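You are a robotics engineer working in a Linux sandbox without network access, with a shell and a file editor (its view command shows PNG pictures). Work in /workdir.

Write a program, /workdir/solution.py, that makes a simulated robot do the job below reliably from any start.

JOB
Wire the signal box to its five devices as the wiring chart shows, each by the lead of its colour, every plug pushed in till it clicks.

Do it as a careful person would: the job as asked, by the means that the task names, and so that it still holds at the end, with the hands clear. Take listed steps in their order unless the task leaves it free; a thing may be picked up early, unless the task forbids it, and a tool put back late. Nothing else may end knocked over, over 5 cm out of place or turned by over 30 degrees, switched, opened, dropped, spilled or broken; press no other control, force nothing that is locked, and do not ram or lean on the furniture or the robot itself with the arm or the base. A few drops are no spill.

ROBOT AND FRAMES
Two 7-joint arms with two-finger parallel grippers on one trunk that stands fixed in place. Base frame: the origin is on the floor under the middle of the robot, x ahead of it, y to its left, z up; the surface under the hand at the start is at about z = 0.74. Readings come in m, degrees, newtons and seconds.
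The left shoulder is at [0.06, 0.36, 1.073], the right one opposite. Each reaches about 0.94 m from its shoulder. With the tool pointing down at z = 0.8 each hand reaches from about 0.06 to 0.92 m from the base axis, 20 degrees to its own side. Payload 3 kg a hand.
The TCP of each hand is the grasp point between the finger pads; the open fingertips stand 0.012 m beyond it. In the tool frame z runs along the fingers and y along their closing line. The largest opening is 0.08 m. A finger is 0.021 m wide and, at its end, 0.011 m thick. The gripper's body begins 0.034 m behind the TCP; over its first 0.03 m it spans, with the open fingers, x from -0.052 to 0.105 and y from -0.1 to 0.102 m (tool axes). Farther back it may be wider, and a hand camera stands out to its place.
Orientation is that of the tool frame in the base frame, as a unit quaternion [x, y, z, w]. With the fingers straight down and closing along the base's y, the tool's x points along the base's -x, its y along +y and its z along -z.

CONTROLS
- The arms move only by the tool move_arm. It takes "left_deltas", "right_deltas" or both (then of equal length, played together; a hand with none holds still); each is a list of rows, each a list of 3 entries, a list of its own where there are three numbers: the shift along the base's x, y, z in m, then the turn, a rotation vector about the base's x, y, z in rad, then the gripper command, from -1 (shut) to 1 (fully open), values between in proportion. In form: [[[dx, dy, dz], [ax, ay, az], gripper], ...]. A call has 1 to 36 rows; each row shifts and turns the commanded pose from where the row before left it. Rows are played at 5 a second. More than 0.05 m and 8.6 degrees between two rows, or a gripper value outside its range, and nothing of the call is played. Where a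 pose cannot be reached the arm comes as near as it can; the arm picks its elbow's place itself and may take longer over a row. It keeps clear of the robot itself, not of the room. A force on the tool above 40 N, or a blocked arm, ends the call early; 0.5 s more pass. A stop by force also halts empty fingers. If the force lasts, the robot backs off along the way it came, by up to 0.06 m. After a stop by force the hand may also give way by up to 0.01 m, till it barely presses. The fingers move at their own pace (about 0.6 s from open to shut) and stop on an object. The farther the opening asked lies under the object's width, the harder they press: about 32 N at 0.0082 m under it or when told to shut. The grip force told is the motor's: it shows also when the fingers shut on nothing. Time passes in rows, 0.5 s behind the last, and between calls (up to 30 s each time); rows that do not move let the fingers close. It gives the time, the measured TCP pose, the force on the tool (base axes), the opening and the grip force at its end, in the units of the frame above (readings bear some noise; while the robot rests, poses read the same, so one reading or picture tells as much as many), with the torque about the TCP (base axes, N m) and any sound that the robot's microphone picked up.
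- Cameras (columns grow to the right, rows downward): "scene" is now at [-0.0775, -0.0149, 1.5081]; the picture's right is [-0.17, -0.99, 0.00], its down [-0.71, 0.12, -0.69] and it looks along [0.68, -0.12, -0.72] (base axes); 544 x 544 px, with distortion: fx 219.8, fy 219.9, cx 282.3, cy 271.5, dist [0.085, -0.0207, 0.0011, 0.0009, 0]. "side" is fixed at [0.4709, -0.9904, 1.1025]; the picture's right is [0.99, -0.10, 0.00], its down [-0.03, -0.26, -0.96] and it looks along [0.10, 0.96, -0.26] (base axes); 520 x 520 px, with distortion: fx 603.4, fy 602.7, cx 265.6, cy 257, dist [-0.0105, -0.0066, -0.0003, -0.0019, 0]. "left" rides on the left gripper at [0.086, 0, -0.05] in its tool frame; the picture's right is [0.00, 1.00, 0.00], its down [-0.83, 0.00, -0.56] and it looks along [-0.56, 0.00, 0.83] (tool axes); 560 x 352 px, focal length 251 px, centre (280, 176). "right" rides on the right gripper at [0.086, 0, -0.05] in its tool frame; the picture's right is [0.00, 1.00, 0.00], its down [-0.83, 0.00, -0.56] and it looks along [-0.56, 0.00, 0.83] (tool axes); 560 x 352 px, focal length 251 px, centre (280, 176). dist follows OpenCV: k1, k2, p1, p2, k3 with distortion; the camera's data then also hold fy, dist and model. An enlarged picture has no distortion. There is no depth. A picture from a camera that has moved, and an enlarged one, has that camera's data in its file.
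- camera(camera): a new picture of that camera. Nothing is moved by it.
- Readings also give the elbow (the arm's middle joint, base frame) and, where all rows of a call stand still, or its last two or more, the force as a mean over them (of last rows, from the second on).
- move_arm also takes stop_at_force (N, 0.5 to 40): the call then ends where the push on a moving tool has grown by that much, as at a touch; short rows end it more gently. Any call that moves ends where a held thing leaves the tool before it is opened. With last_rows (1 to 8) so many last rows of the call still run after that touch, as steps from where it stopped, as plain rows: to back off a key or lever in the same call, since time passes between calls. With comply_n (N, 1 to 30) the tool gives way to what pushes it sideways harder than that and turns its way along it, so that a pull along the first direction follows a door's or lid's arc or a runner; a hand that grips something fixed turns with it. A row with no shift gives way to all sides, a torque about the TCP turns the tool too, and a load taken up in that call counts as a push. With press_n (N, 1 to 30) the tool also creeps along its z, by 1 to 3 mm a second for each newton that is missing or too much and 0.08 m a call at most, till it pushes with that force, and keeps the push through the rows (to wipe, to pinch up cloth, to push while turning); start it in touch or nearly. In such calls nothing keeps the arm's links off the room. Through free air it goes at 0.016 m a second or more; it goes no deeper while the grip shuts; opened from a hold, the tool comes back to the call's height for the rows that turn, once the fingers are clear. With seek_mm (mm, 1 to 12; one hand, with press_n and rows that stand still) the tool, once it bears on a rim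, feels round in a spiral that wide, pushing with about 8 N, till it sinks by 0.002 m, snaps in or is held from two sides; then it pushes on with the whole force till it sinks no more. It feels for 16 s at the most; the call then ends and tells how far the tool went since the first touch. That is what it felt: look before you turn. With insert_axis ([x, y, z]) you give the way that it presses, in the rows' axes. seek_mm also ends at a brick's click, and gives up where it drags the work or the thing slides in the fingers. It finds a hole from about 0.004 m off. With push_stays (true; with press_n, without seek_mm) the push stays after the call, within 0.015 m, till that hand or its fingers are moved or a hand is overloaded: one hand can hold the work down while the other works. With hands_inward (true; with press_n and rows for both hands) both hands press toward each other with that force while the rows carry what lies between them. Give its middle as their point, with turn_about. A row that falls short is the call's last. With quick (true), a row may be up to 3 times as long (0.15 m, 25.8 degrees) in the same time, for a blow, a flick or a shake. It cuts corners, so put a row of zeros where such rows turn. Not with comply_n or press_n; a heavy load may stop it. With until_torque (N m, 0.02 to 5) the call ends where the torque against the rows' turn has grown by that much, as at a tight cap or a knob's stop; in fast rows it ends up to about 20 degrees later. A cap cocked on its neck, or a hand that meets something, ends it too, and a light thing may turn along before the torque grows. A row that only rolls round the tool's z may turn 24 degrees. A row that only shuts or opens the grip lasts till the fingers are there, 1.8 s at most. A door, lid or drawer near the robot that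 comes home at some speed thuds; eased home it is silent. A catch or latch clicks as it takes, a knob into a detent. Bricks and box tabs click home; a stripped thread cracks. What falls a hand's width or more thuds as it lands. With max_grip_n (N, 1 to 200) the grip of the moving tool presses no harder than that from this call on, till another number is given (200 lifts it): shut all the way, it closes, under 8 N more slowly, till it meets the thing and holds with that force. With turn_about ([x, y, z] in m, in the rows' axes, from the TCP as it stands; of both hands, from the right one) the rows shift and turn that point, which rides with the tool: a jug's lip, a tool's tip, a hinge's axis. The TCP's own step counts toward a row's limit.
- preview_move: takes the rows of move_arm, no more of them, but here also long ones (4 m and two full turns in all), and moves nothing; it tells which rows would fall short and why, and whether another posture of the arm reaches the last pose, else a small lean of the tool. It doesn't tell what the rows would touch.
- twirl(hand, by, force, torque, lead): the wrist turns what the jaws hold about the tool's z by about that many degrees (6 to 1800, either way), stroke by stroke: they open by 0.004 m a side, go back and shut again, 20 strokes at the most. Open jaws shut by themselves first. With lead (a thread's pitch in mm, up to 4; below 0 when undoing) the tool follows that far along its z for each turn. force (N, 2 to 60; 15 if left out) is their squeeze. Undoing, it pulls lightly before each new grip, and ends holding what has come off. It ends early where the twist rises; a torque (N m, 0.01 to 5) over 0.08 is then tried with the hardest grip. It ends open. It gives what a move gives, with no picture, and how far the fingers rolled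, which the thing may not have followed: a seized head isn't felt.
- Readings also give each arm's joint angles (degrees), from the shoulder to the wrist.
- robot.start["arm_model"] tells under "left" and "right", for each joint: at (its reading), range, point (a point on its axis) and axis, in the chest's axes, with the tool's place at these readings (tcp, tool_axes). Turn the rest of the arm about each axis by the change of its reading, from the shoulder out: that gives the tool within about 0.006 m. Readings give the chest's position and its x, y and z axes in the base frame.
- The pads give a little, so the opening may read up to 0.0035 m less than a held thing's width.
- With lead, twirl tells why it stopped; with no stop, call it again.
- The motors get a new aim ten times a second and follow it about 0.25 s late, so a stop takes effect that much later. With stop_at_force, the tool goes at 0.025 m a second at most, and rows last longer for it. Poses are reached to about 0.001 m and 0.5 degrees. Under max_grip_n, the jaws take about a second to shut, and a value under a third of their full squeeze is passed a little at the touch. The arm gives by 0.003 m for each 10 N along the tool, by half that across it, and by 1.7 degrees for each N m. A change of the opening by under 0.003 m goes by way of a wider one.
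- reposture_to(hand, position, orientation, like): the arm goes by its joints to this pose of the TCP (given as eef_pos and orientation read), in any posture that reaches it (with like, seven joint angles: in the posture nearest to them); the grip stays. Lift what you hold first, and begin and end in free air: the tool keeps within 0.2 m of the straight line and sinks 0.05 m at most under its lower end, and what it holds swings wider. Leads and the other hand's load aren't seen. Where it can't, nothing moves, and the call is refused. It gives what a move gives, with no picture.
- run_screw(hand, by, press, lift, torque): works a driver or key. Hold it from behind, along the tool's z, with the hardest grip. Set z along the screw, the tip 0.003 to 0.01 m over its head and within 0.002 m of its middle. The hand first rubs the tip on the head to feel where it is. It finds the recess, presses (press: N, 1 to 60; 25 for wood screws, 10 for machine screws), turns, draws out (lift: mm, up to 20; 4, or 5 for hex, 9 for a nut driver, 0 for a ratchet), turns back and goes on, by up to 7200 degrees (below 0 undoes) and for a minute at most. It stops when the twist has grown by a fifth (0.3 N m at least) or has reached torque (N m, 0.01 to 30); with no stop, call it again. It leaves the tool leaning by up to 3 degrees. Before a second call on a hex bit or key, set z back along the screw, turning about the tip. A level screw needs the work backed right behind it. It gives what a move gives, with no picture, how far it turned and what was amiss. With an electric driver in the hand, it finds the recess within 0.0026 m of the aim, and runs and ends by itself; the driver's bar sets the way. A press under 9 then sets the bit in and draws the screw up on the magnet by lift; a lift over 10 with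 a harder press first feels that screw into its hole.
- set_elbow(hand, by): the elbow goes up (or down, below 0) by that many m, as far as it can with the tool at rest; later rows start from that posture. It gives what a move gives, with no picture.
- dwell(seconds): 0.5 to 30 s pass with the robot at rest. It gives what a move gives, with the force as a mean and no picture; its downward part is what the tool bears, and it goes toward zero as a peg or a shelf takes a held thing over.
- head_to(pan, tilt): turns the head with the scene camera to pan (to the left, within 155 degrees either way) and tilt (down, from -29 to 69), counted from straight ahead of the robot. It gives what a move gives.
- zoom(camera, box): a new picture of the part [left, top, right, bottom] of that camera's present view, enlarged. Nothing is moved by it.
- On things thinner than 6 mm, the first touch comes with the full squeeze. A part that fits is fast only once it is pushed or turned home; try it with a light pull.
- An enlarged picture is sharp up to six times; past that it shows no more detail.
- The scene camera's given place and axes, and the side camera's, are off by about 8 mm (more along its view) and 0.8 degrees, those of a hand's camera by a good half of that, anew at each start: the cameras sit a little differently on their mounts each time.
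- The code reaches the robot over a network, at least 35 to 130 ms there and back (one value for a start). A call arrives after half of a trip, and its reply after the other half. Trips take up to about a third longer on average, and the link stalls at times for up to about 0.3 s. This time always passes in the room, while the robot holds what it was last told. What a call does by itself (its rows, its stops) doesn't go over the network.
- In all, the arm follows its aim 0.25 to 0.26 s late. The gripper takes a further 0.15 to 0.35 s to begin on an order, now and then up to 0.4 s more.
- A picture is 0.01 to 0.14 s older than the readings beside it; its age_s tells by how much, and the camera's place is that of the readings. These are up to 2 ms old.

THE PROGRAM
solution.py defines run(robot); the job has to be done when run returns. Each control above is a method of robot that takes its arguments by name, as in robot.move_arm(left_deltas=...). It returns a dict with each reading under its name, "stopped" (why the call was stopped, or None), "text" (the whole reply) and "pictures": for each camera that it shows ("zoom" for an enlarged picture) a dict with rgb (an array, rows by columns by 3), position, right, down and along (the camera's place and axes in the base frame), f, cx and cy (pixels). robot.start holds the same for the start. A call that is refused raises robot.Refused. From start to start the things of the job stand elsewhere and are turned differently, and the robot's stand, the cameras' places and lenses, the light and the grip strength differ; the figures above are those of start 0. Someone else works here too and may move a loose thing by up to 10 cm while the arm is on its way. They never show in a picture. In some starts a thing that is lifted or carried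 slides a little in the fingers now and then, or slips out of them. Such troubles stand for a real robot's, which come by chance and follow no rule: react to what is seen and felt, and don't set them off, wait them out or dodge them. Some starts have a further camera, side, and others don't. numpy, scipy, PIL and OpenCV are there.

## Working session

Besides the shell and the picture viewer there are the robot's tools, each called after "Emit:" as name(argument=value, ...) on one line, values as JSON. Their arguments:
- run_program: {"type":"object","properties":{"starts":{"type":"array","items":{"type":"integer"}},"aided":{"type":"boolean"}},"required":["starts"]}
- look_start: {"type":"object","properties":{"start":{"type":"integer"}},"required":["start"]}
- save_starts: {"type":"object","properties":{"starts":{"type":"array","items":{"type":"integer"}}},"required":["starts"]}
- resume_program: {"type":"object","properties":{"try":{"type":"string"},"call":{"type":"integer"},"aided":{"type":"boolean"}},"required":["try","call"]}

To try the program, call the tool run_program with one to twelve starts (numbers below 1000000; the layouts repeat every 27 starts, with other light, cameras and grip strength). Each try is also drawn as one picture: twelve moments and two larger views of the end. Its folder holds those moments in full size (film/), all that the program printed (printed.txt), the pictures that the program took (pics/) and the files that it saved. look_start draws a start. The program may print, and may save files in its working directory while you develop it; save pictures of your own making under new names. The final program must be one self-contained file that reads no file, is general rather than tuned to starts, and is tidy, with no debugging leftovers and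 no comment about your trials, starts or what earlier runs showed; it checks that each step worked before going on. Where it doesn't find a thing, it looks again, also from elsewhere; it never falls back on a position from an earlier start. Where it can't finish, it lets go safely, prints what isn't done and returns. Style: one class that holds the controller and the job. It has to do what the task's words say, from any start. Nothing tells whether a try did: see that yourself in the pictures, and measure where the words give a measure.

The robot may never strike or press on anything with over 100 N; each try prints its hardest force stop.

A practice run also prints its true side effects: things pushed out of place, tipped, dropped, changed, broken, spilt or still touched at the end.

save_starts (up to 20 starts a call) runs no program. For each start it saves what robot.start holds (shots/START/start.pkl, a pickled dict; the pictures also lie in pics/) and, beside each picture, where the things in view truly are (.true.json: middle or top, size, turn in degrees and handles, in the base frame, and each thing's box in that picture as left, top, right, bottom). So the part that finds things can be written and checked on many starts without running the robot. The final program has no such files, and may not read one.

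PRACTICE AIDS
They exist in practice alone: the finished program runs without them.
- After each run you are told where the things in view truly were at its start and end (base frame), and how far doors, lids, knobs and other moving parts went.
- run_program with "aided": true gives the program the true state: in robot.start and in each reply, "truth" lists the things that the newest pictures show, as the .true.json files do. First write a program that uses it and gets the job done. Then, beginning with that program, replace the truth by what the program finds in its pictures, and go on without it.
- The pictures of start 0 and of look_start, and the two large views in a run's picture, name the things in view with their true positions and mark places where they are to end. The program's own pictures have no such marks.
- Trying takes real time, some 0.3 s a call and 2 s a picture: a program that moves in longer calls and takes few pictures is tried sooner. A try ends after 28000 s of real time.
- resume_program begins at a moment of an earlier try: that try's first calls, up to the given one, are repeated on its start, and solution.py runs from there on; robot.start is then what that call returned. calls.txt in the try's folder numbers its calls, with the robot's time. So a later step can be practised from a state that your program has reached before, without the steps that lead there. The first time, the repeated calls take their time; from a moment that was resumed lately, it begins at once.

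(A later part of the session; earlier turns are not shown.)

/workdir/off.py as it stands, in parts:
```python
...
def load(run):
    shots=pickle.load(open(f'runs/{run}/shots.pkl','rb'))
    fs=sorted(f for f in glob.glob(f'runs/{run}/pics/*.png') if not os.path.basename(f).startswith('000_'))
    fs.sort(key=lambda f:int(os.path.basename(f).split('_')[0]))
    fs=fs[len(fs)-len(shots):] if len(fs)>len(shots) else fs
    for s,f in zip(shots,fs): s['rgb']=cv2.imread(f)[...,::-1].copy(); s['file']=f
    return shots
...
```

```bash
cd /workdir && cat src/e_table.py src/f_survey.py
```

```text
    # ------------------------------------------------------- leads on the table

    def shades(self, rgb, hand):
        """Soft masks of a picture: one for each lead's colour, and dark, grey and wood."""
        hues, brightness = self.hues(rgb, hand)
        shades = {colour: self.likeness(hues, hue) for colour, hue in LEAD_HUES.items()}
        strength = np.linalg.norm(hues, axis=-1)
        wood = np.clip((0.16 - strength) / 0.06, 0, 1)
        table = ndimage.uniform_filter(wood * brightness, 81) + 0.01 * np.median(brightness)
        brightness = brightness * (ndimage.uniform_filter(wood, 81) + 0.01) / table
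        shades["dark"] = np.clip((0.56 - brightness) / 0.14, 0, 1) * np.clip((0.75 - strength) / 0.25, 0, 1)
        shades["grey"] = shades["white"] * np.clip((0.55 - strength) / 0.15, 0, 1) * (1 - shades["dark"])
        shades["white"] = shades["grey"] * np.clip((brightness - 0.85) / 0.25, 0, 1)
        shades["blue"] *= np.clip((strength - 0.4) / 0.15, 0, 1)
        shades["wood"] = wood * (1 - shades["dark"]) * np.clip((1.55 - brightness) / 0.15, 0, 1)
        return shades

    def table_map(self, views):
        """The masks of the table from above, each cell from the camera that stands nearest over it."""
        points = self.grid(MAP_X, MAP_Y, 0.006)
        nearest = np.full(points.shape[:2], np.inf)
        table = {}
        for view in views:
            view["shades"] = self.shades(view["rgb"], view["hand"])
            pixels = self.project(view, points).astype(np.float32)
            distance = np.linalg.norm(points - self.lens(view)[0], axis=-1)
            better = self.covers(pixels) & (distance < nearest)
            nearest[better] = distance[better]
            for name, shade in view["shades"].items():
                layer = table.setdefault(name, np.zeros(nearest.shape, np.float32))
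                layer[better] = cv2.remap(shade.astype(np.float32), pixels, None, cv2.INTER_LINEAR)[better]
        bare = table["wood"] + self.other_leads(table, "white") > 0.4
        disc = cv2.getStructuringElement(cv2.MORPH_ELLIPSE, (29, 29))
        table["clutter"] = cv2.morphologyEx((~bare).astype(np.float32), cv2.MORPH_OPEN, disc)
        return table

    @staticmethod
    def lookup(layer, points, order=1):
        """Values of a map's layer under points."""
        cells = (np.asarray(points)[..., :2] - [MAP_X[0], MAP_Y[0]]) / CELL
        return ndimage.map_coordinates(layer, np.moveaxis(cells, -1, 0), order=order, mode="nearest")

    @staticmethod
    def heading(yaw):
        return np.array([math.cos(math.radians(yaw)), math.sin(math.radians(yaw)), 0.0])

    @staticmethod
    def other_leads(shades, colour):
        return np.max([shades[other] for other in LEAD_HUES if other != colour], axis=0)

    def metal(self, shades):
        return np.clip(1 - shades["wood"] - shades["dark"] - self.other_leads(shades, "white"), 0, 1)

    def plug_guesses(self, table, colour):
        """Places [x, y, z, yaw, tilt] where the map shows a body of this colour between a boot and a collar."""
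        mass = ndimage.uniform_filter(table[colour] * (1 - table["clutter"]), 13) * (MAP_X < -0.004)[:, None]
        peaks = np.argwhere((mass == ndimage.maximum_filter(mass, 15)) & (mass > 0.5))
        seeds = []
        for cell in sorted(peaks, key=lambda cell: -mass[tuple(cell)]):
            seed = np.array([MAP_X[cell[0]], MAP_Y[cell[1]]])
            if len(seeds) < 60 and all(np.linalg.norm(seed - other) > 0.008 for other in seeds):
                seeds.append(seed)
        hidden = 0.5 * self.other_leads(table, colour)
        tests = ((np.maximum(table[colour], hidden), (-9, -4, 0, 4, 9), (-6, -2, 2, 6), 1.0),
                 (np.maximum(table["dark"], hidden), (-20, -17, -14), (-1.5, 1.5), 1.0),
                 (np.maximum(self.metal(table), hidden), (15, 18), (-5, 0, 5), 0.7),
                 (1 - table[colour], (-9, -3, 3, 9), (-14, 14), 0.5))
        yaws = np.arange(0, 360, 6)
        ahead = np.array([self.heading(yaw)[:2] for yaw in yaws])
        shifts = self.grid(np.arange(-10, 11, 2), np.arange(-10, 11, 2), 0)[..., :2].reshape(-1, 1, 2) * 0.001
        guesses = []
        for seed in seeds:
            scores = []
            for layer, along, across, _ in tests:
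                spots = np.array([a * ahead + b * ahead[:, ::-1] * [-1, 1] for a in along for b in across]) * 0.001
                scores.append(self.lookup(layer, seed + shifts + spots[:, None]).mean(axis=0))
            total = np.average(scores, axis=0, weights=[test[3] for test in tests])
            shift, turn = np.unravel_index(total.argmax(), total.shape)
            if total[shift, turn] > 0.6 and min(score[shift, turn] for score in scores) > 0.2:
                guesses.append((total[shift, turn], np.array([*(seed + shifts[shift, 0]), PLUG_Z, yaws[turn], 0.0])))
        kept = []
        for score, guess in sorted(guesses, key=lambda item: -item[0]):
            if all(np.linalg.norm(guess[:2] - other[:2]) > 0.016 for _, other in kept):
                kept.append((score, guess))
        return kept

    def plug_axis(self, plug):
        tilt = math.radians(plug[4])
        return self.heading(plug[3]) * math.cos(tilt) + [0.0, 0.0, math.sin(tilt)]

    def plug_outlines(self, view, lens, plug):
        """The outline of each part of a plug in a picture, the farthest part first."""
        axis = self.plug_axis(plug)
        across = self.heading(plug[3] + 90)
        angles = np.linspace(0, 2 * math.pi, 20, endpoint=False)[:, None]
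        circle = np.cos(angles) * across + np.sin(angles) * np.cross(axis, across)
        station = (lens[0] - plug[:3]) @ axis
        outlines = []
        for name, (rear, front, rear_radius, front_radius) in sorted(
                PLUG_PARTS.items(), key=lambda part: -abs(np.clip(station, *part[1][:2]) - station)):
            rims = plug[:3] + np.r_[rear * axis + rear_radius * circle, front * axis + front_radius * circle]
            outlines.append((name, self.project(view, rims, lens)))
        return outlines

    def plug_scorer(self, view, colour, near):
        """A function that tells, up to 1, how well a plug close to the place `near` explains a picture."""
        lens, shades = self.lens(view), view["shades"]
        pixel = np.linalg.norm(near[:3] - lens[0]) / view["f"]
        scale, size = pixel / 0.0004, 260
        corner = self.project(view, near[:3]) - size / 2 / scale
        warp = np.array([[scale, 0, -scale * corner[0]], [0, scale, -scale * corner[1]]])
        hidden = 0.4 * self.other_leads(shades, colour)
        own, dark, metal = (np.maximum(shade, hidden) - 0.5 for shade in (shades[colour], shades["dark"], self.metal(shades)))
        evidence = {"cable": own, "boot": 2 * dark + 0.1, "body": own, "collar": 0.6 * metal, "pin": 0.4 * metal}
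        layers = np.array([np.zeros((size, size), np.float32)] + [
            cv2.warpAffine(evidence[name].astype(np.float32), warp, (size, size)) for name in PLUG_PARTS])
        best = np.array([0.0, 0.5, 1.1, 0.5, 0.3, 0.2])
        numbers = {name: number + 1 for number, name in enumerate(PLUG_PARTS)}

        def paint(plug):
            canvas = np.zeros((size, size), np.uint8)
            for name, outline in self.plug_outlines(view, lens, plug):
                hull = cv2.convexHull(np.round((outline - corner) * scale * 16).astype(np.int32))
                cv2.fillConvexPoly(canvas, hull, numbers[name], cv2.LINE_8, 4)
            cells = np.flatnonzero(canvas)
            return canvas.ravel()[cells], cells

        full = max(best[paint(near)[0]].sum(), 1.0)

        def score(plug):
            parts, cells = paint(plug)
            return layers.reshape(len(layers), -1)[parts, cells].sum() / full

        return score

    @staticmethod
    def climb(score, start, directions):
        """Pattern search along some directions, with steps that shrink."""
        best, value = start, score(start)
        for scale in (1.0, 0.5, 0.25, 0.12):
            for _ in range(8):
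                trials = [best + sign * scale * np.asarray(direction) for direction in directions for sign in (1, -1)]
                values = [score(trial) for trial in trials]
                if max(values) <= value:
                    break
                best, value = trials[int(np.argmax(values))], max(values)
        return best, value

    def fit_plug(self, views, colour, guess, lying=True):
        """The place [x, y, z, yaw, tilt] of a plug that best explains the pictures, and each picture's score."""
        scorers = [self.plug_scorer(view, colour, guess) for view in views]
        ahead, across = self.heading(guess[3]) * 0.002, self.heading(guess[3] + 90) * 0.002
        directions = [[*ahead, 0, 0], [*across, 0, 0], [0, 0, 0, 6, 0]]
        if not lying:
            rays = [guess[:3] - self.lens(view)[0] for view in views]
            directions += [[0, 0, 0, 0, 5]] + [[*(0.002 * ray / np.linalg.norm(ray)), 0, 0] for ray in rays]
        plug, _ = self.climb(lambda plug: sum(scorer(plug) for scorer in scorers), guess, directions)
        return plug, [scorer(plug) for scorer in scorers]

    def survey(self, shift=(0.0, 0.0)):
        """Look over the table: note which plugs sit in their sockets and where the free ones lie."""
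        goals = {hand: self.lookout(hand) + [shift[0], shift[1] * side, 0, 0, 0, 0] for hand, side in SIDE.items()}
        self.travel(goals)
        for hand in SIDE:
            if abs(self.reading[hand + "_joint angles"][2]) > 40:
                self.reposture(hand, goals[hand])
        self.views = [self.picture(hand, ABOVE_FINGERS) for hand in SIDE]
        self.table = self.table_map(self.views)
        self.free = [(colour, plug) for colour in self.wiring for plug in self.free_plugs(colour)]
        self.table["height"] = self.height_map()

    def view_of(self, point):
        """The picture of the last survey that was taken nearest to a point."""
        return min(self.views, key=lambda view: np.linalg.norm(self.lens(view)[0] - point[:3]))

    def open_sockets(self, colour):
        return sorted(y for y in self.wiring[colour] if y not in self.seated)

    @staticmethod
    def seat(y):
        """The place of a plug that sits in the socket at y."""
        return np.array([-COLLAR_FACE, y, SOCKET_Z, 0.0, 0.0])

    def free_plugs(self, colour):
        """The places of a lead's plugs that lie on the table, from right to left."""
        wanted, found = len(self.open_sockets(colour)), []
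        for likeness, guess in self.plug_guesses(self.table, colour)[:wanted + 3] if wanted else ():
            view = self.view_of(guess)
            pixel = self.project(view, guess[:3])
            if any(np.linalg.norm(self.project(view, self.seat(y)[:3]) - pixel) < 14 for y in self.seated):
                continue
            plug, (score,) = self.fit_plug([view], colour, guess)
            if score > 0.25:
                found.append((likeness + score, plug))
        best = sorted(found, key=lambda item: -item[0])[:wanted]
        return sorted((plug for _, plug in best), key=lambda plug: plug[1])

    def footprint(self, plug, parts):
        """The map's cells under some parts of a plug."""
        canvas = np.zeros((len(MAP_X), len(MAP_Y)), np.uint8)
        ahead, across = self.heading(plug[3])[:2], self.heading(plug[3] + 90)[:2]
        for rear, front, rear_radius, front_radius in (PLUG_PARTS[part] for part in parts):
            corners = plug[:2] + np.array([rear * ahead + rear_radius * across, front * ahead + front_radius * across,
                                           front * ahead - front_radius * across, rear * ahead - rear_radius * across])
            cv2.fillConvexPoly(canvas, np.round((corners - [MAP_X[0], MAP_Y[0]]) / CELL).astype(np.int32)[:, ::-1], 1)
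        return canvas

    def height_map(self):
        """How high things stand on each cell of the table, with a margin round them."""
        leads = np.array([self.table[colour] * (1 - self.table["clutter"]) > 0.6 for colour in LEAD_HUES])
        bodies = ndimage.binary_opening(leads[[colour != "white" for colour in LEAD_HUES]], np.ones((1, 11, 11)))
        height = np.maximum(leads.any(axis=0) * CABLE_HEIGHT, bodies.any(axis=0) * PLUG_HEIGHT)
        for _, plug in self.free:
            height = np.maximum(height, self.footprint(plug, ("boot", "body", "collar", "pin")) * PLUG_HEIGHT)
        blocks = [(-0.085, y, 0.018, SOCKET_Z + 0.005) for y in self.seated]
        blocks += [(-0.045, y, 0.022, SOCKET_Z + 0.012) for y in self.seated]
        blocks += [(0.0, y, DEVICE_WIDTH + 0.004, DEVICE_HEIGHT) for y in self.devices]
        blocks += [(TOP_SET_BACK, y, DEVICE_WIDTH, DEVICE_TOP) for y in self.devices]
        blocks += [(0.0, 0.0, BOX_WIDTH + 0.004, BOX_HEIGHT)]
        for front, middle, width, top in blocks:
            height = np.maximum(height, top * np.outer(MAP_X > front - CELL, np.abs(MAP_Y - middle) < width / 2))
        return ndimage.maximum_filter(height, 3).astype(np.float32)
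```

```bash
cd /workdir && cat src/g_plan.py res.py x1.py v.py lg.sh an.sh
```

```text
    # ---------------------------------------------------------------- planning

    @staticmethod
    @functools.lru_cache(maxsize=None)
    def hand_points(opening):
        """Points that fill the hand, in the tool frame."""
        def fill(box, step):
            ticks = [np.linspace(low, high, math.ceil((high - low) / step) + 1) for low, high in box]
            return np.stack(np.meshgrid(*ticks), axis=-1).reshape(-1, 3)

        finger = np.vstack([fill(box, 0.004) for box in FINGER_BOXES]) + [0.0, opening / 2, 0.0]
        return np.vstack([finger, finger * [1, -1, 1], *(fill(box, 0.007) for box in HAND_BOXES)])

    @staticmethod
    def touch_height(pitch):
        """The TCP's height when the fingertips rest on the table."""
        return 0.012 * math.cos(math.radians(pitch)) + 0.0105 * abs(math.sin(math.radians(pitch)))

    def obstruction(self, pose, opening):
        """How far above a pose the cables, and the things higher than they, would stop a hand that comes down."""
        points = pose[:3] + self.hand_points(round(opening, 3)) @ self.attitude(pose).T
        heights = self.lookup(self.table["height"], points, order=0)
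        overlap, tall = heights - points[:, 2], heights > CABLE_HEIGHT + 0.001
        return overlap[~tall].max(initial=0.0), overlap[tall].max(initial=0.0)

    def wrist_allows(self, hand, pose):
        """A first guess at whether the wrist can turn this far."""
        x, y, _ = self.origin + self.axes @ pose[:3]
        return math.degrees(math.atan2(y - 0.36 * SIDE[hand], x - 0.06)) - pose[3] < WRIST_STOP + 10

    def grasp_pose(self, plug, skew):
        """The pose that takes a plug from behind, the hand turned by `skew` against its axis."""
        x, y, _ = plug[:3] + GRASP_STATION * self.heading(plug[3])
        return np.array([x, y, self.touch_height(GRASP_PITCH), self.wrist_yaw(plug[3] + skew), 0.0, GRASP_PITCH])

    def doubt(self, pose):
        """A cost for trying again what has been tried at this place without success."""
        near = [other for other in self.setbacks if np.linalg.norm(other[:2] - pose[:2]) < 0.015]
        return sum(2.0 if abs(other[3] - pose[3]) < 15 else 0.8 for other in near)

    def between_pads(self, layer, pose, opening):
        """Values of a map's layer between the fingertips."""
        gap = self.grid(np.linspace(-0.008, 0.012, 7), np.linspace(-0.5, 0.5, 15) * opening, 0.0)
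        return self.lookup(layer, pose[:3] + gap @ Rotation.from_euler("z", pose[3], degrees=True).as_matrix().T)

    def without_plug(self, plug):
        """The map of heights with one plug left out."""
        return self.table["height"] * (1 - ndimage.maximum_filter(self.footprint(plug, PLUG_PARTS), 7))

    def grasps(self, plug):
        """Ways to take a plug, the best first. Beside a cable the fingertips stay above it."""
        others, ways = self.without_plug(plug), []
        for skew in (0, -12, 12, -24, 24, -35, 35):
            pose, slant = self.grasp_pose(plug, skew), math.radians(abs(skew))
            least = (PLUG_HEIGHT + 0.021 * math.sin(slant)) / math.cos(slant)
            options = []
            for opening, cost in ((least + 0.009, 0.15), (least + 0.016, 0.0), (least + 0.026, 0.1)):
                cable, blocked = self.obstruction(pose, opening)
                between = self.between_pads(others, pose, opening)
                if not blocked and between.max() < CABLE_HEIGHT + 0.002:
                    crowded = bool(cable > 0.002 or np.mean(between > 0.002) > 0.04)
                    cost += (skew / 30) ** 2 + 0.8 * crowded + self.doubt(pose)
                    cost += self.between_pads(self.table["clutter"], pose, opening + 0.03).max()
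                    options.append(Grasp(cost, skew, opening, CABLE_HEIGHT * crowded))
            ways += sorted(options)[:1]
        return sorted(way for way in ways if way.cost < 2.7)

    def socket_pose(self, y, held, gap):
        """The pose that holds a plug level before the socket at y, its tip this far from the face."""
        tip, axis = held
        pose = np.array([0.0, 0.0, 0.0, 0.0, 0.0, math.degrees(math.atan2(axis[2], -axis[0]))])
        pose[:3] = [-gap, y, SOCKET_Z] - self.attitude(pose) @ tip
        return pose

    def hold(self, pose, plug):
        """A plug's tip and axis in the frame of a tool that has shut on it at this pose."""
        tool = self.attitude(pose)
        middle, axis = (plug[:3] - pose[:3]) @ tool * [1, 0, 1], self.heading(pose[3]) @ tool
        return middle + PIN_TIP * axis, axis

    def carry_path(self, start, goal):
        """From a grasp to above a goal, low over the leads and turning well clear of the devices."""
        raised = self.changed(start, z=CARRY_Z)
        return [raised, self.changed(raised, x=min(start[0], CARRY_X)),
                self.changed(goal, x=min(goal[0], CARRY_X), z=CARRY_Z), self.changed(goal, z=CARRY_Z)]

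    def hands_for(self, *poses):
        """The hands whose wrist may allow these poses, the nearer first."""
        y = (self.origin + self.axes @ np.mean(poses, axis=0)[:3])[1]
        hands = sorted(SIDE, key=lambda hand: -SIDE[hand] * y)
        return [hand for hand in hands if all(self.wrist_allows(hand, pose) for pose in poses)]

    def can_carry(self, hand, start, goal):
        return self.reaches({hand: [self.changed(start, z=CLEAR_Z), start, *self.carry_path(start, goal), goal]})

    def clear_spot(self, y, yaw):
        """A pose near y for laying a plug down where the fingers can come at it again."""
        room = ndimage.distance_transform_edt(self.table["height"] < 0.002) * CELL
        spots = self.grid(np.arange(-0.22, -0.12, 0.005), y + np.arange(-0.05, 0.051, 0.005), 0.0).reshape(-1, 3)
        x, y, _ = spots[np.argmax(np.minimum(self.lookup(room, spots), 0.035) - 0.1 * np.abs(spots[:, 1] - y))]
        return np.array([x, y, self.touch_height(GRASP_PITCH), yaw, 0.0, GRASP_PITCH])

    def cable_points(self, colour):
        """Points along a lead's cable, and the cable's heading at each."""
        mask = (self.table[colour] > 0.6) & (self.table["height"] < CABLE_HEIGHT + 0.002)
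        points = np.argwhere(mask) * CELL + [MAP_X[0], MAP_Y[0]]
        found = []
        for point in points[::12]:
            near = points[np.linalg.norm(points - point, axis=1) < 0.011]
            if len(near) < 40:
                continue
            spread, axes = np.linalg.eigh(np.cov(near.T))
            middle = near.mean(axis=0)
            if spread[1] > 5 * spread[0] and all(np.linalg.norm(middle - other) > 0.008 for other, _ in found):
                found.append((middle, math.degrees(math.atan2(axes[1, 1], axes[0, 1]))))
        return found

    def strokes(self, colour, plug):
        """Straight moves that would bring a plug to a better place: (cost, direction in degrees, length)."""
        own = ndimage.maximum_filter(self.table[colour] > 0.3, 7)
        others = self.without_plug(plug)
        tall, low = (others > CABLE_HEIGHT + 0.001) | (self.table["clutter"] > 0.5), (others > 0) & ~own
        to_tall, to_low = (ndimage.distance_transform_edt(~things) * CELL for things in (tall, low))
        unease = (2.5 * np.clip((0.042 - to_tall) / 0.03, 0, 1) + 0.6 * np.clip(1 - to_low / 0.03, 0, 1)
                  + np.clip((MAP_X + 0.09) / 0.02, 0, None)[:, None])
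        strokes = []
        for direction in range(0, 360, 30):
            for length in (0.035, 0.05, 0.065):
                way = plug[:3] + np.linspace(0.012, length, 16)[:, None] * self.heading(direction)
                swept = max(self.lookup(tall * 1.0, way).max(), 0.2 * self.lookup(low * 1.0, way).max())
                strokes.append((self.lookup(unease, way)[-1] + swept + 5 * length, direction, length))
        return sorted(strokes)

    def sweep_pose(self, point, radius, direction):
        """How to set the shut fingers down behind a point, to sweep it in a direction: (cost, pose), or None."""
        yaw = (direction + 90) % 180 - 90
        lean = -1 if math.cos(math.radians(direction - yaw)) > 0 else 1
        ways = []
        for pitch, gap, cost in ((20, 0.014, 0.0), (20, 0.02, 0.05), (30, 0.014, 0.2), (20, 0.009, 0.2), (30, 0.008, 0.3),
                                 (30, 0.004, 0.5), (30, 0.002, 0.8)):
            x, y = point - (radius + gap) * self.heading(direction)[:2]
            pose = np.array([x, y, self.touch_height(pitch), yaw, 0.0, lean * pitch])
            cable, blocked = self.obstruction(pose, 0.0)
            if blocked < PLUG_HEIGHT and not self.obstruction(pose + [0, 0, PLUG_HEIGHT * (blocked > 0), 0, 0, 0], 0.0)[1]:
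                ways.append((cost + 0.4 * (cable > 0.002) + 0.9 * (blocked > 0) + 1.0 * (blocked > 0 and x > -0.05), pose))
        return min(ways, key=lambda way: way[0], default=None)

    def pinch_pose(self, point, heading, foreign):
        """The pose that takes a cable alone between the fingertips, or None."""
        pose = np.array([*point, self.touch_height(0), (heading + 90) % 180 - 90, 0.0, 0.0])
        alone = self.between_pads(foreign, pose, PINCH_OPENING).mean() < 0.03
        return pose if alone and max(self.obstruction(pose, PINCH_OPENING)) < 0.002 else None

    def shifts(self, colour, plug):
        """Ways to shift a plug that cannot be taken where it lies, the best first: by a sweep or by its cable."""
        strokes, ways = self.strokes(colour, plug), []
        foreign = ndimage.minimum_filter(self.other_leads(self.table, colour), 3)
        anchors = [(point, heading, CABLE_HEIGHT / 2) for point, heading in self.cable_points(colour)]
        anchors = sorted(anchors, key=lambda anchor: np.linalg.norm(anchor[0] - plug[:2]))[:20]
        for point, heading, radius in [(plug[:2] - 0.006 * self.heading(plug[3])[:2], plug[3], PLUG_HEIGHT / 2), *anchors]:
            distance = np.linalg.norm(point - plug[:2])
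            pinch = self.pinch_pose(point, heading, foreign) if radius < CABLE_HEIGHT else None
            directions = set()
            for cost, direction, length in strokes:
                if direction in directions or len(directions) == 4:
                    continue
                directions.add(direction)
                cost += 8 * abs(distance - 0.04)
                stroke = self.heading(direction) * (length + 0.15 * distance)
                if pinch is not None:
                    pushing = max(self.heading(direction) @ self.heading(plug[3]), 0) * distance
                    ways.append(Shift(cost + 10 * pushing + self.doubt(pinch), pinch, PINCH_OPENING, stroke))
                sweep = abs(math.sin(math.radians(direction - heading))) > 0.6 and self.sweep_pose(point, radius, direction)
                if sweep:
                    effort, pose = sweep
                    slack = np.linalg.norm(pose[:2] - point) - radius
                    swath = pose[:3] + np.linspace(0.004, slack + 0.03, 30)[:, None] * self.heading(direction)
                    effort += 0.2 + 0.9 * (self.lookup(foreign, swath).max() > 0.6) + self.doubt(pose)
                    ways.append(Shift(cost + effort, pose, 0.0, stroke + slack * self.heading(direction)))
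        return sorted(ways, key=lambda way: way.cost)
# res.py run time exp.py : builds solution.py for a resume at the last call ending <= time
import sys,pickle,subprocess
run,t,exp=sys.argv[1],float(sys.argv[2]),sys.argv[3]
calls=[l.split() for l in open(f'runs/{run}/calls.txt') if l[0].isdigit()]
c=[c for c in calls if float(c[1])<=t+0.01][-1]
S=[s for s in pickle.load(open(f'runs/{run}/shots.pkl','rb')) if s['clock']<=t+0.01]
J0=pickle.load(open('shots/0/start.pkl','rb'))
open('tmp/st.py','w').write(f'''
STATE=pickle.loads({pickle.dumps(S[-1]['state'])!r}); LOC=pickle.loads({pickle.dumps(S[-1].get('loc'))!r})
def resumed(robot):
    d=Dev(robot)
    for k,v in STATE.items(): setattr(d,k,v)
    for h in SIDE: d.grip[h]=-1.0 if d.reading[h+'_finger_force']>5 else 2*d.opening(h)/0.08-1
    return d
def truth(d,hand,colour):
    d.reading=dict(d.reading); r=d.robot.camera(camera=hand); p=d.pose(hand)
    T=[t for t in r['truth'] if t['name']==colour+' plug'] if isinstance(r['truth'],list) else [t for t in r['truth']['things'] if t['name']==colour+' plug']
    if not T: return None
    t=min(T,key=lambda t:np.linalg.norm((np.array(t['centre'])-d.origin)@d.axes-p[:3]))
    return r3((np.array(t['centre'])-d.origin)@d.axes),t.get('yaw'),t.get('tilt')
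''')
subprocess.run(f'python3 mk.py src/[a-z]_*.py src/dev.py tmp/st.py {exp}',shell=True)
print('call',c)
def run(robot):
    d=resumed(robot); h='left'; c=LOC['colour']
    def show(tag): print(tag,r3(d.pose(h)),d.force(h).round(1),np.round(d.reading[h+'_ft_torque'],2),heard(d)[-60:],(d.reading['stopped'] or '')[:70],truth(d,h,c))
    print(LOC['y'],r3(LOC['held'][0])); show('start')
    ax=d.axes[:,0].tolist()
    try:
        for n in (8,15,20):
            d.reading=robot.move_arm(left_deltas=d.still(h,8),press_n=n,comply_n=2,insert_axis=ax); show('press+comply %d'%n)
    except robot.Refused as e: print(e)
    d.reading=robot.move_arm(left_deltas=d.still(h,5),press_n=20,seek_mm=4,insert_axis=ax); show('seek')
    for n in (20,28):
        d.reading=robot.move_arm(left_deltas=d.still(h,8),press_n=n,comply_n=2,insert_axis=ax); show('press+comply %d'%n)
    for i in range(14):
        d.nudge(h,[-0.0007,0,0]); show('pull')
# v.py run idx...   survey idx -> both views side by side (upright); other idx -> the picture.  m<idx> -> map with plan
from off import *
from mont import mont
from t7 import offline,draw
import sys
ims=[];labs=[]
for a in sys.argv[1:]:
    if 'start' in a: S=load(a); continue
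    if a[0]=='m':
        k=int(a[1:]); ims.append(cv2.resize(draw(offline(S,k))[:,100:1100],(560,246),interpolation=cv2.INTER_AREA))
    else: ims.append(up(S[int(a)]))
    labs.append(a)
mont(ims,min(3,len(ims)),'tmp/a.png',labs)
# compact log view
sed -e 's/np.float64//g; s/the \(left\|right\) tool went since the first touch: //; s/stopped in row [0-9]* ([a-z ]*)//; s/: it sank.*//; s/; the commanded.*//; s/\.0\([],]\)/\1/g; s/, /,/g' runs/$1/log.txt | grep -v "is_fast (True\|carry (True\|touch_down (True" | cut -c1-${2:-170}
for r in "$@"; do echo "== $r"; sh lg.sh $r 400 | awk '/survey/{s=$3} /STOP|HEARD|False|not ok|no reach|sweep|drag|lay_down|Error|push .*\]  *[^h]*$/{print s,$0}' | grep -v "move not ok feel" | sed -e 's/  */ /g' | cut -c1-175; done
```

Emit:
resume_program(try="010_start20", call=56, aided=true)

```text
start 20: the program ran to its end; ended at 148 s after 41 calls; force stops 0; side effects: sg blue lead a is still touched; picture: runs/011_start20/film.png
truly, at the start (base frame, m): blue lead middle [0.585, -0.067, 0.743]; blue plug middle [0.548, 0.197, 0.749], turned 7.0 degrees; blue plug middle [0.62, -0.331, 0.749], turned 7.0 degrees; green lead middle [0.395, 0.072, 0.744]; green plug middle [0.402, 0.339, 0.748], turned -2.0 degrees; green plug middle [0.381, -0.194, 0.748], turned 178.0 degrees; red lead middle [0.511, 0.094, 0.743]; red plug middle [0.546, 0.357, 0.749], turned 174.0 degrees; red plug middle [0.48, -0.17, 0.749], turned -7.0 degrees; yellow lead middle [0.533, 0.078, 0.745]; yellow plug middle [0.497, 0.338, 0.748], turned 178.0 degrees; yellow plug middle [0.577, -0.182, 0.748], turned 6.0 degrees; white lead middle [0.452, -0.002, 0.744]; white plug middle [0.446, 0.265, 0.748], turned 1.0 degrees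; white plug middle [0.452, -0.268, 0.748], turned -179.0 degrees; short top plate middle [0.562, -0.485, 0.757], turned -88.0 degrees
truly, at the end (base frame, m): blue lead middle [0.552, 0.121, 0.756]; blue plug middle [0.652, 0.329, 0.781], turned -92.0 degrees; blue plug middle [0.543, -0.143, 0.748], turned -172.0 degrees; green lead middle [0.395, 0.072, 0.744]; green plug middle [0.402, 0.339, 0.748], turned -2.0 degrees; green plug middle [0.381, -0.194, 0.748], turned 178.0 degrees; red lead middle [0.516, 0.094, 0.744]; red plug middle [0.542, 0.358, 0.748], turned -9.0 degrees; red plug middle [0.475, -0.17, 0.748], turned 173.0 degrees; yellow lead middle [0.519, 0.143, 0.745]; yellow plug middle [0.49, 0.401, 0.748], turned 177.0 degrees; yellow plug middle [0.525, -0.113, 0.748], turned 5.0 degrees; white lead middle [0.452, -0.002, 0.744]; white plug middle [0.446, 0.265, 0.748], turned 1.0 degrees; white plug middle [0.452, -0.268, 0.748], turned -179.0 degrees; gold locating pin middle [0.625, 0.545, 0.769], turned -90.0 degrees
 ([-23.4, 260.2, 40.2], -90.0, 90)
press+comply 8 [-31.8, 259.9, 51.8, 0.1, -0.1, 25.3] [-4.9 -0.6 -0.4] [-0.03  0.12 -0.01]   ([-20.4, 260.2, 40.2], -91.0, 89)
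press+comply 15 [-26.3, 260.0, 51.8, 0.0, -0.0, 25.2] [-10.2  -1.9  -0.4] [ 0.    0.12 -0.06] heard: snap  ([-15.4, 260.2, 40.2], -92.0, 89)
press+comply 20 [-25.8, 260.1, 51.5, 0.3, 0.0, 25.0] [-22.3  -1.1   1.1] [ 0.03  0.11 -0.1 ]   ([-15.4, 260.2, 40.2], -90.0, 90)
seek [-25.8, 259.4, 53.1, 2.7, -2.1, 26.0] [-7.9  5.2 -2.3] [0.04 0.02 0.03] left tool went since the first touch: [0.0, -0.0005, 0.0016]  ([-15.4, 259.2, 41.2], -94.0, 87)
press+comply 20 [-25.7, 259.5, 53.2, 2.5, -2.0, 25.7] [-20.1   2.3  -0.2] [ 0.04  0.09 -0.05]   ([-15.4, 259.2, 41.2], -95.0, 87)
press+comply 28 [-25.5, 259.7, 52.8, 2.4, -2.2, 25.5] [-25.    0.3   0.8] [ 0.02  0.14 -0.06]   ([-15.4, 259.2, 41.2], -93.0, 87)
pull [-25.4, 259.8, 52.7, 2.3, -2.3, 25.4] [-25.2   0.2   0.6] [ 0.04  0.12 -0.04]   ([-15.4, 260.2, 41.2], -93.0, 87)
pull [-25.4, 259.8, 52.7, 2.3, -2.4, 25.5] [-23.2   1.2   0.5] [ 0.03  0.09 -0.06]   ([-15.4, 260.2, 41.2], -93.0, 88)
pull [-25.4, 259.8, 52.6, 2.3, -2.4, 25.5] [-19.4   1.9   0.2] [ 0.03  0.09 -0.07]   ([-15.4, 260.2, 41.2], -93.0, 88)
pull [-25.4, 259.8, 52.6, 2.3, -2.4, 25.5] [-19.5   1.1  -0.3] [ 0.02  0.11 -0.03]   ([-15.4, 260.2, 41.2], -93.0, 88)
pull [-25.4, 259.8, 52.6, 2.4, -2.3, 25.6] [-16.9   1.7  -1.4] [ 0.    0.07 -0.03]   ([-15.4, 260.2, 41.2], -93.0, 88)
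pull [-25.3, 259.7, 52.5, 2.4, -2.3, 25.7] [-13.1   2.8  -0.8] [ 0.03  0.07 -0.02]   ([-15.4, 259.2, 41.2], -93.0, 88)
pull [-25.3, 259.8, 52.5, 2.3, -2.4, 25.7] [-10.5   1.3  -2.2] [ 0.01  0.05 -0.07]   ([-15.4, 260.2, 41.2], -92.0, 88)
pull [-25.3, 259.8, 52.5, 2.3, -2.4, 25.7] [-10.5   1.1  -1.6] [-0.01  0.05 -0.01]   ([-15.4, 260.2, 41.2], -92.0, 88)
pull [-25.3, 259.8, 52.5, 2.4, -2.5, 25.8] [-7.1  1.2 -3.2] [ 0.    0.05 -0.07]   ([-15.4, 260.2, 41.2], -92.0, 88)
pull [-25.3, 259.8, 52.5, 2.4, -2.5, 25.8] [-6.7  2.7 -1.6] [ 0.03  0.03 -0.03]   ([-15.4, 260.2, 41.2], -92.0, 88)
pull [-25.3, 259.7, 52.4, 2.4, -2.5, 25.8] [-4.1  2.1 -2.2] [0.   0.03 0.01]   ([-15.4, 259.2, 41.2], -92.0, 88)
pull [-25.3, 259.7, 52.5, 2.4, -2.5, 25.8] [-0.9  2.7 -4.6] [0.02 0.06 0.02]   ([-15.4, 259.2, 41.2], -92.0, 88)
pull [-25.3, 259.7, 52.5, 2.4, -2.5, 25.8] [ 1.9  3.8 -5.7] [0.03 0.04 0.05]   ([-15.4, 259.2, 41.2], -92.0, 88)
pull [-25.3, 259.7, 52.5, 2.4, -2.5, 26.0] [ 1.8  2.3 -5.7] [0.01 0.08 0.01]   ([-15.4, 259.2, 41.2], -92.0, 88)
```

```bash
cd /workdir && for r in 13 14 20 23 25 26; do echo == $r; sh lg.sh 010_start$r 200 | grep -A2 "  push " | grep -v "^--" | awk '/  push /{ok=($0 ~ /snap/); if(!ok){print; n=2; next}} n>0{print; n--}'; done; sed -n 50,66p runs/010_start20/calls.txt | cut -c1-260
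```

```text
== 13
== 14
 386.9   push [0.0057,0.0006,0.0032] None [-26.7,-174.2,51,0,-1.3,25.2] [-6.8,2.2,-0.1]
 394.5    STOP ['push_home','_push'] 1.2 : the force on the tool changed by as much as was asked
 399.9   push [0.0085,-0.0005,0.0038] 
 403.6 push_home (False,(-0.1748),[-4.2,0.4,3.8,0,-0.1,-0.3],0.0153)
 405.0    STOP ['carry','lay_down'] 3.3 : the force on the tool changed by as much as was asked
== 20
 118.5   push [0.0045,-0.0009,0.0013] None [-28,259.1,53,1.6,-0.8,25.3] [-5.9,14.4,1.1]
 122.0    STOP ['push_home','_push'] 6.6 : the force on the tool changed by as much as was asked
 122.0 push_home (False,(0.2603),[-5,-1.4,0.9,1.5,-0.7,0.5],0.0154)
 698.5   push [0.0066,0.0001,0.0001] 
 707.2   push [0.0078,0.0005,0.0002] heard: snap 
 710.9 push_home (True,(-0.3451),[-0.3,1,-0.4,-0.4,-0.2,-0.2],0.0154)
== 23
 292.9   push [0.006,0.0004,0.0027] 
 316.9   push [0.0054,0.0003,-0.0031] None [-17.8,-259.2,51.1,0.2,0.9,23.2] [-7.5,1.2,-1.4]
 320.4 push_home (False,(-0.2596),[5.9,0.2,-1.7,0.4,0.9,-1.5],0.0153)
 321.8    STOP ['carry','lay_down'] 7.3 : the force on the tool changed by as much as was asked
== 25
== 26
 344.7   push [0.0065,0.0002,0.0023] 
 367.7   push [0.0045,0.0002,-0.0012] None [-17,-174.7,48,-0.1,-0.9,25.4] [-9.6,-0.8,0.9]
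 370.1 push_home (False,(-0.1748),[7.7,0.2,-0.5,-0.1,-0.9,0.4],0.0156)
 371.2    STOP ['carry','lay_down'] 1.4 : the force on the tool changed by as much as was asked
 895.6   push [0.0056,-0.0001,0.0028] 
 921.1   push [0.0035,-0.0001,-0.0004] None [-18,174.9,50.4,0.7,-1.2,24.5] [-6.9,9.8,-11.3]
 932.6 is_fast (False,[-24.8,168,59,-0.1,-1.6,25.7],[-0.1,0.2,-0.3])
 932.6 push_home (False,(0.1753),[0.3,-7.3,10,-0.1,-1.6,0.7],0.0162)
50 83.3 s move_arm
51 84.7 s move_arm
52 96.5 s move_arm
53 96.7 s zoom
54 98.1 s move_arm
55 99.3 s move_arm
56 100.8 s move_arm
57 118.5 s move_arm
58 119.7 s move_arm
59 120.9 s move_arm
60 122.0 s move_arm
61 123.5 s move_arm
62 124.5 s move_arm
63 126.2 s move_arm
64 127.8 s move_arm
65 130.5 s move_arm
66 133.8 s reposture_to
```

```bash
cd /workdir && sh lg.sh 010_start23 200 | awk '$1>255 && $1<345'; echo; sh lg.sh 010_start26 200 | awk '($1>310 && $1<385) || ($1>860 && $1<945)'; echo;  sh lg.sh 010_start14 200 | awk '($1>350 && $1<420)'; python3 - <<'E'
import pickle
for r in (14,23,26):
    S=pickle.load(open(f'runs/010_start{r}/shots.pkl','rb'))
    print(r,[(i,round(s['clock'])) for i,s in enumerate(S) if '_push' in s['who']])
E
```

```text
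 255.6 push_home (True,(-0.046),[1,0.8,0.3,0.1,-0.4,-0.8],0.0152)
 261.4 survey #36 seated 2 g(-287,-311,-90) g(-290,210,90) y(-128,-183,-20) y(-56,232,72) w(-228,-218,-99) w(-138,297,80) r(-132,-376,-90) r(-96,120,41) j3 35 7
 268.4 close_look ('right','yellow',[-128.7,-183.2,8.5,339.8,0],[7.2,-2.9,0,4.5,0])
 274.6 pick_up ([0.8,0,0.034,0.005],[-27.4,-0,27.1],0.0155)
 292.9   push [0.006,0.0004,0.0027] 
 316.9   push [0.0054,0.0003,-0.0031] None [-17.8,-259.2,51.1,0.2,0.9,23.2] [-7.5,1.2,-1.4]
 320.4 push_home (False,(-0.2596),[5.9,0.2,-1.7,0.4,0.9,-1.5],0.0153)
 321.8    STOP ['carry','lay_down'] 7.3 : the force on the tool changed by as much as was asked
 321.8 carry (False,0.0153,[-7.2,-0.8,-0.5])
 323.1    STOP ['lay_down','plug_in'] 7.6 : the force on the tool changed by as much as was asked
 324.6 lay_down ('right',[-190,-259.4,15.3,0,0,25])
 330.7 survey #40 seated 2 g(-287,-311,-90) g(-290,210,90) y(-13,-256,-1) y(-87,188,69) w(-228,-218,-99) w(-138,297,80) r(-131,-377,-89) r(-97,111,48) j3 35 38

 312.2 close_look ('right','red',[-76.4,15.6,8.5,46.5,0],[8.1,7.1,0,-6.8,0])
 319.1 pick_up ([0.16,-12,0.039,0],[-30,-0,23.6],0.0163)
 344.7   push [0.0065,0.0002,0.0023] 
 367.7   push [0.0045,0.0002,-0.0012] None [-17,-174.7,48,-0.1,-0.9,25.4] [-9.6,-0.8,0.9]
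 370.1 push_home (False,(-0.1748),[7.7,0.2,-0.5,-0.1,-0.9,0.4],0.0156)
 371.2    STOP ['carry','lay_down'] 1.4 : the force on the tool changed by as much as was asked
 371.2 carry (False,0.0155,[-1.1,0,0.8])
 372.3    STOP ['lay_down','plug_in'] 0.9 : the force on the tool changed by as much as was asked
 373.4 lay_down ('right',[-150,-174.7,15.3,0,0,25])
 377.9 survey #41 seated 1 g(-275,-221,-99) g(-201,295,82) y(-158,-288,-68) y(-90,188,54) w(-135,-369,-64) w(-216,139,88) b(-79,-54,-9) r(-10,-163,-1) r(-168,252,78) j3 5 8
 860.4 survey #84 seated 8 g(-255,-180,-129) g(-143,173,117) j3 -32 5
 867.7 close_look ('left','green',[-143.5,173.9,8.5,117,0],[-2.5,9.4,0,3,0])
 874.6 pick_up ([0.16,-12,0.039,0],[-30.2,0,24.1],0.0167)
 895.6   push [0.0056,-0.0001,0.0028] 
 921.1   push [0.0035,-0.0001,-0.0004] None [-18,174.9,50.4,0.7,-1.2,24.5] [-6.9,9.8,-11.3]
 932.6 is_fast (False,[-24.8,168,59,-0.1,-1.6,25.7],[-0.1,0.2,-0.3])
 932.6 push_home (False,(0.1753),[0.3,-7.3,10,-0.1,-1.6,0.7],0.0162)

 352.2 pick_up ([0,0,0.034,0],[-30.2,0,22.5],0.0154)
 369.7    STOP ['push_home','_push'] 2.7 : the force on the tool changed by as much as was asked
 386.9   push [0.0057,0.0006,0.0032] None [-26.7,-174.2,51,0,-1.3,25.2] [-6.8,2.2,-0.1]
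 394.5    STOP ['push_home','_push'] 1.2 : the force on the tool changed by as much as was asked
 399.9   push [0.0085,-0.0005,0.0038] 
 403.6 push_home (False,(-0.1748),[-4.2,0.4,3.8,0,-0.1,-0.3],0.0153)
 405.0    STOP ['carry','lay_down'] 3.3 : the force on the tool changed by as much as was asked
 405.0 carry (False,0.0153,[-1.5,-0.5,2.9])
 406.1    STOP ['lay_down','plug_in'] 6.2 : the force on the tool changed by as much as was asked
 408.2 lay_down ('right',[-165,-134.4,15.3,0,0,25])
 414.4 survey #45 seated 2 g(-265,-341,-90) g(-267,180,90) y(-123,-253,-77) y(-152,264,82) w(-219,-298,-85) w(-207,220,90) r(-9,-166,0) r(-108,131,49) j3 24 15
14 [(31, 208), (40, 303), (44, 365), (50, 464), (54, 511), (58, 550), (62, 597), (66, 648), (70, 707), (74, 756), (78, 812)]
23 [(23, 128), (35, 246), (39, 284), (45, 376), (49, 424), (53, 468), (57, 513), (61, 559), (65, 604), (69, 648), (73, 700)]
26 [(25, 152), (40, 335), (44, 400), (52, 489), (56, 533), (68, 680), (75, 754), (79, 798), (83, 844), (87, 884), (91, 977), (95, 1028)]
```

```bash
cd /workdir && cat off.py mont.py && python3 v.py 010_start14 44 50 010_start23 39 45 010_start26 40 87 83 010_start20 $(python3 -c "
import pickle
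S=pickle.load(open('runs/010_start20/shots.pkl','rb'))
print(*[i for i,s in enumerate(S) if '_push' in s['who'] and (s['clock']<100 or 680<s['clock']<700)])")
```

```text
import pickle,glob,cv2,numpy as np,importlib,os,re,json
np.set_printoptions(precision=4,suppress=True,linewidth=170)
import subprocess
subprocess.run('cat src/[a-z]_*.py > tmp/sol.py',shell=True)
import sys; sys.path.insert(0,'tmp')
from sol import *
class R: start={}
def load(run):
    shots=pickle.load(open(f'runs/{run}/shots.pkl','rb'))
    fs=sorted(f for f in glob.glob(f'runs/{run}/pics/*.png') if not os.path.basename(f).startswith('000_'))
    fs.sort(key=lambda f:int(os.path.basename(f).split('_')[0]))
    fs=fs[len(fs)-len(shots):] if len(fs)>len(shots) else fs
    for s,f in zip(shots,fs): s['rgb']=cv2.imread(f)[...,::-1].copy(); s['file']=f
    return shots
def job(shot):
    j=SignalBoxWiring(R)
    for k,v in shot['state'].items(): setattr(j,k,v)
    return j
def up(v): return v['rgb'][::-1,::-1,::-1].copy()
import sys, cv2, numpy as np
def mont(ims, cols, out, labels=None, scale=1):
    ims=[cv2.resize(i,None,fx=scale,fy=scale,interpolation=cv2.INTER_AREA if scale<1 else cv2.INTER_CUBIC) for i in ims]
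    h=max(i.shape[0] for i in ims); w=max(i.shape[1] for i in ims)
    rows=(len(ims)+cols-1)//cols
    M=np.zeros((rows*h,cols*w,3),np.uint8)
    for k,i in enumerate(ims):
        r,c=divmod(k,cols); M[r*h:r*h+i.shape[0],c*w:c*w+i.shape[1]]=i
        if labels: cv2.putText(M,str(labels[k]),(c*w+4,r*h+18),0,0.6,(0,255,255),2)
    cv2.imwrite(out,M)
if __name__=='__main__':
    out=sys.argv[1]; cols=int(sys.argv[2]); sc=float(sys.argv[3]); fs=sys.argv[4:]
    mont([cv2.imread(f) for f in fs],cols,out,[f.split('/')[-1][:-4] for f in fs],sc)
```

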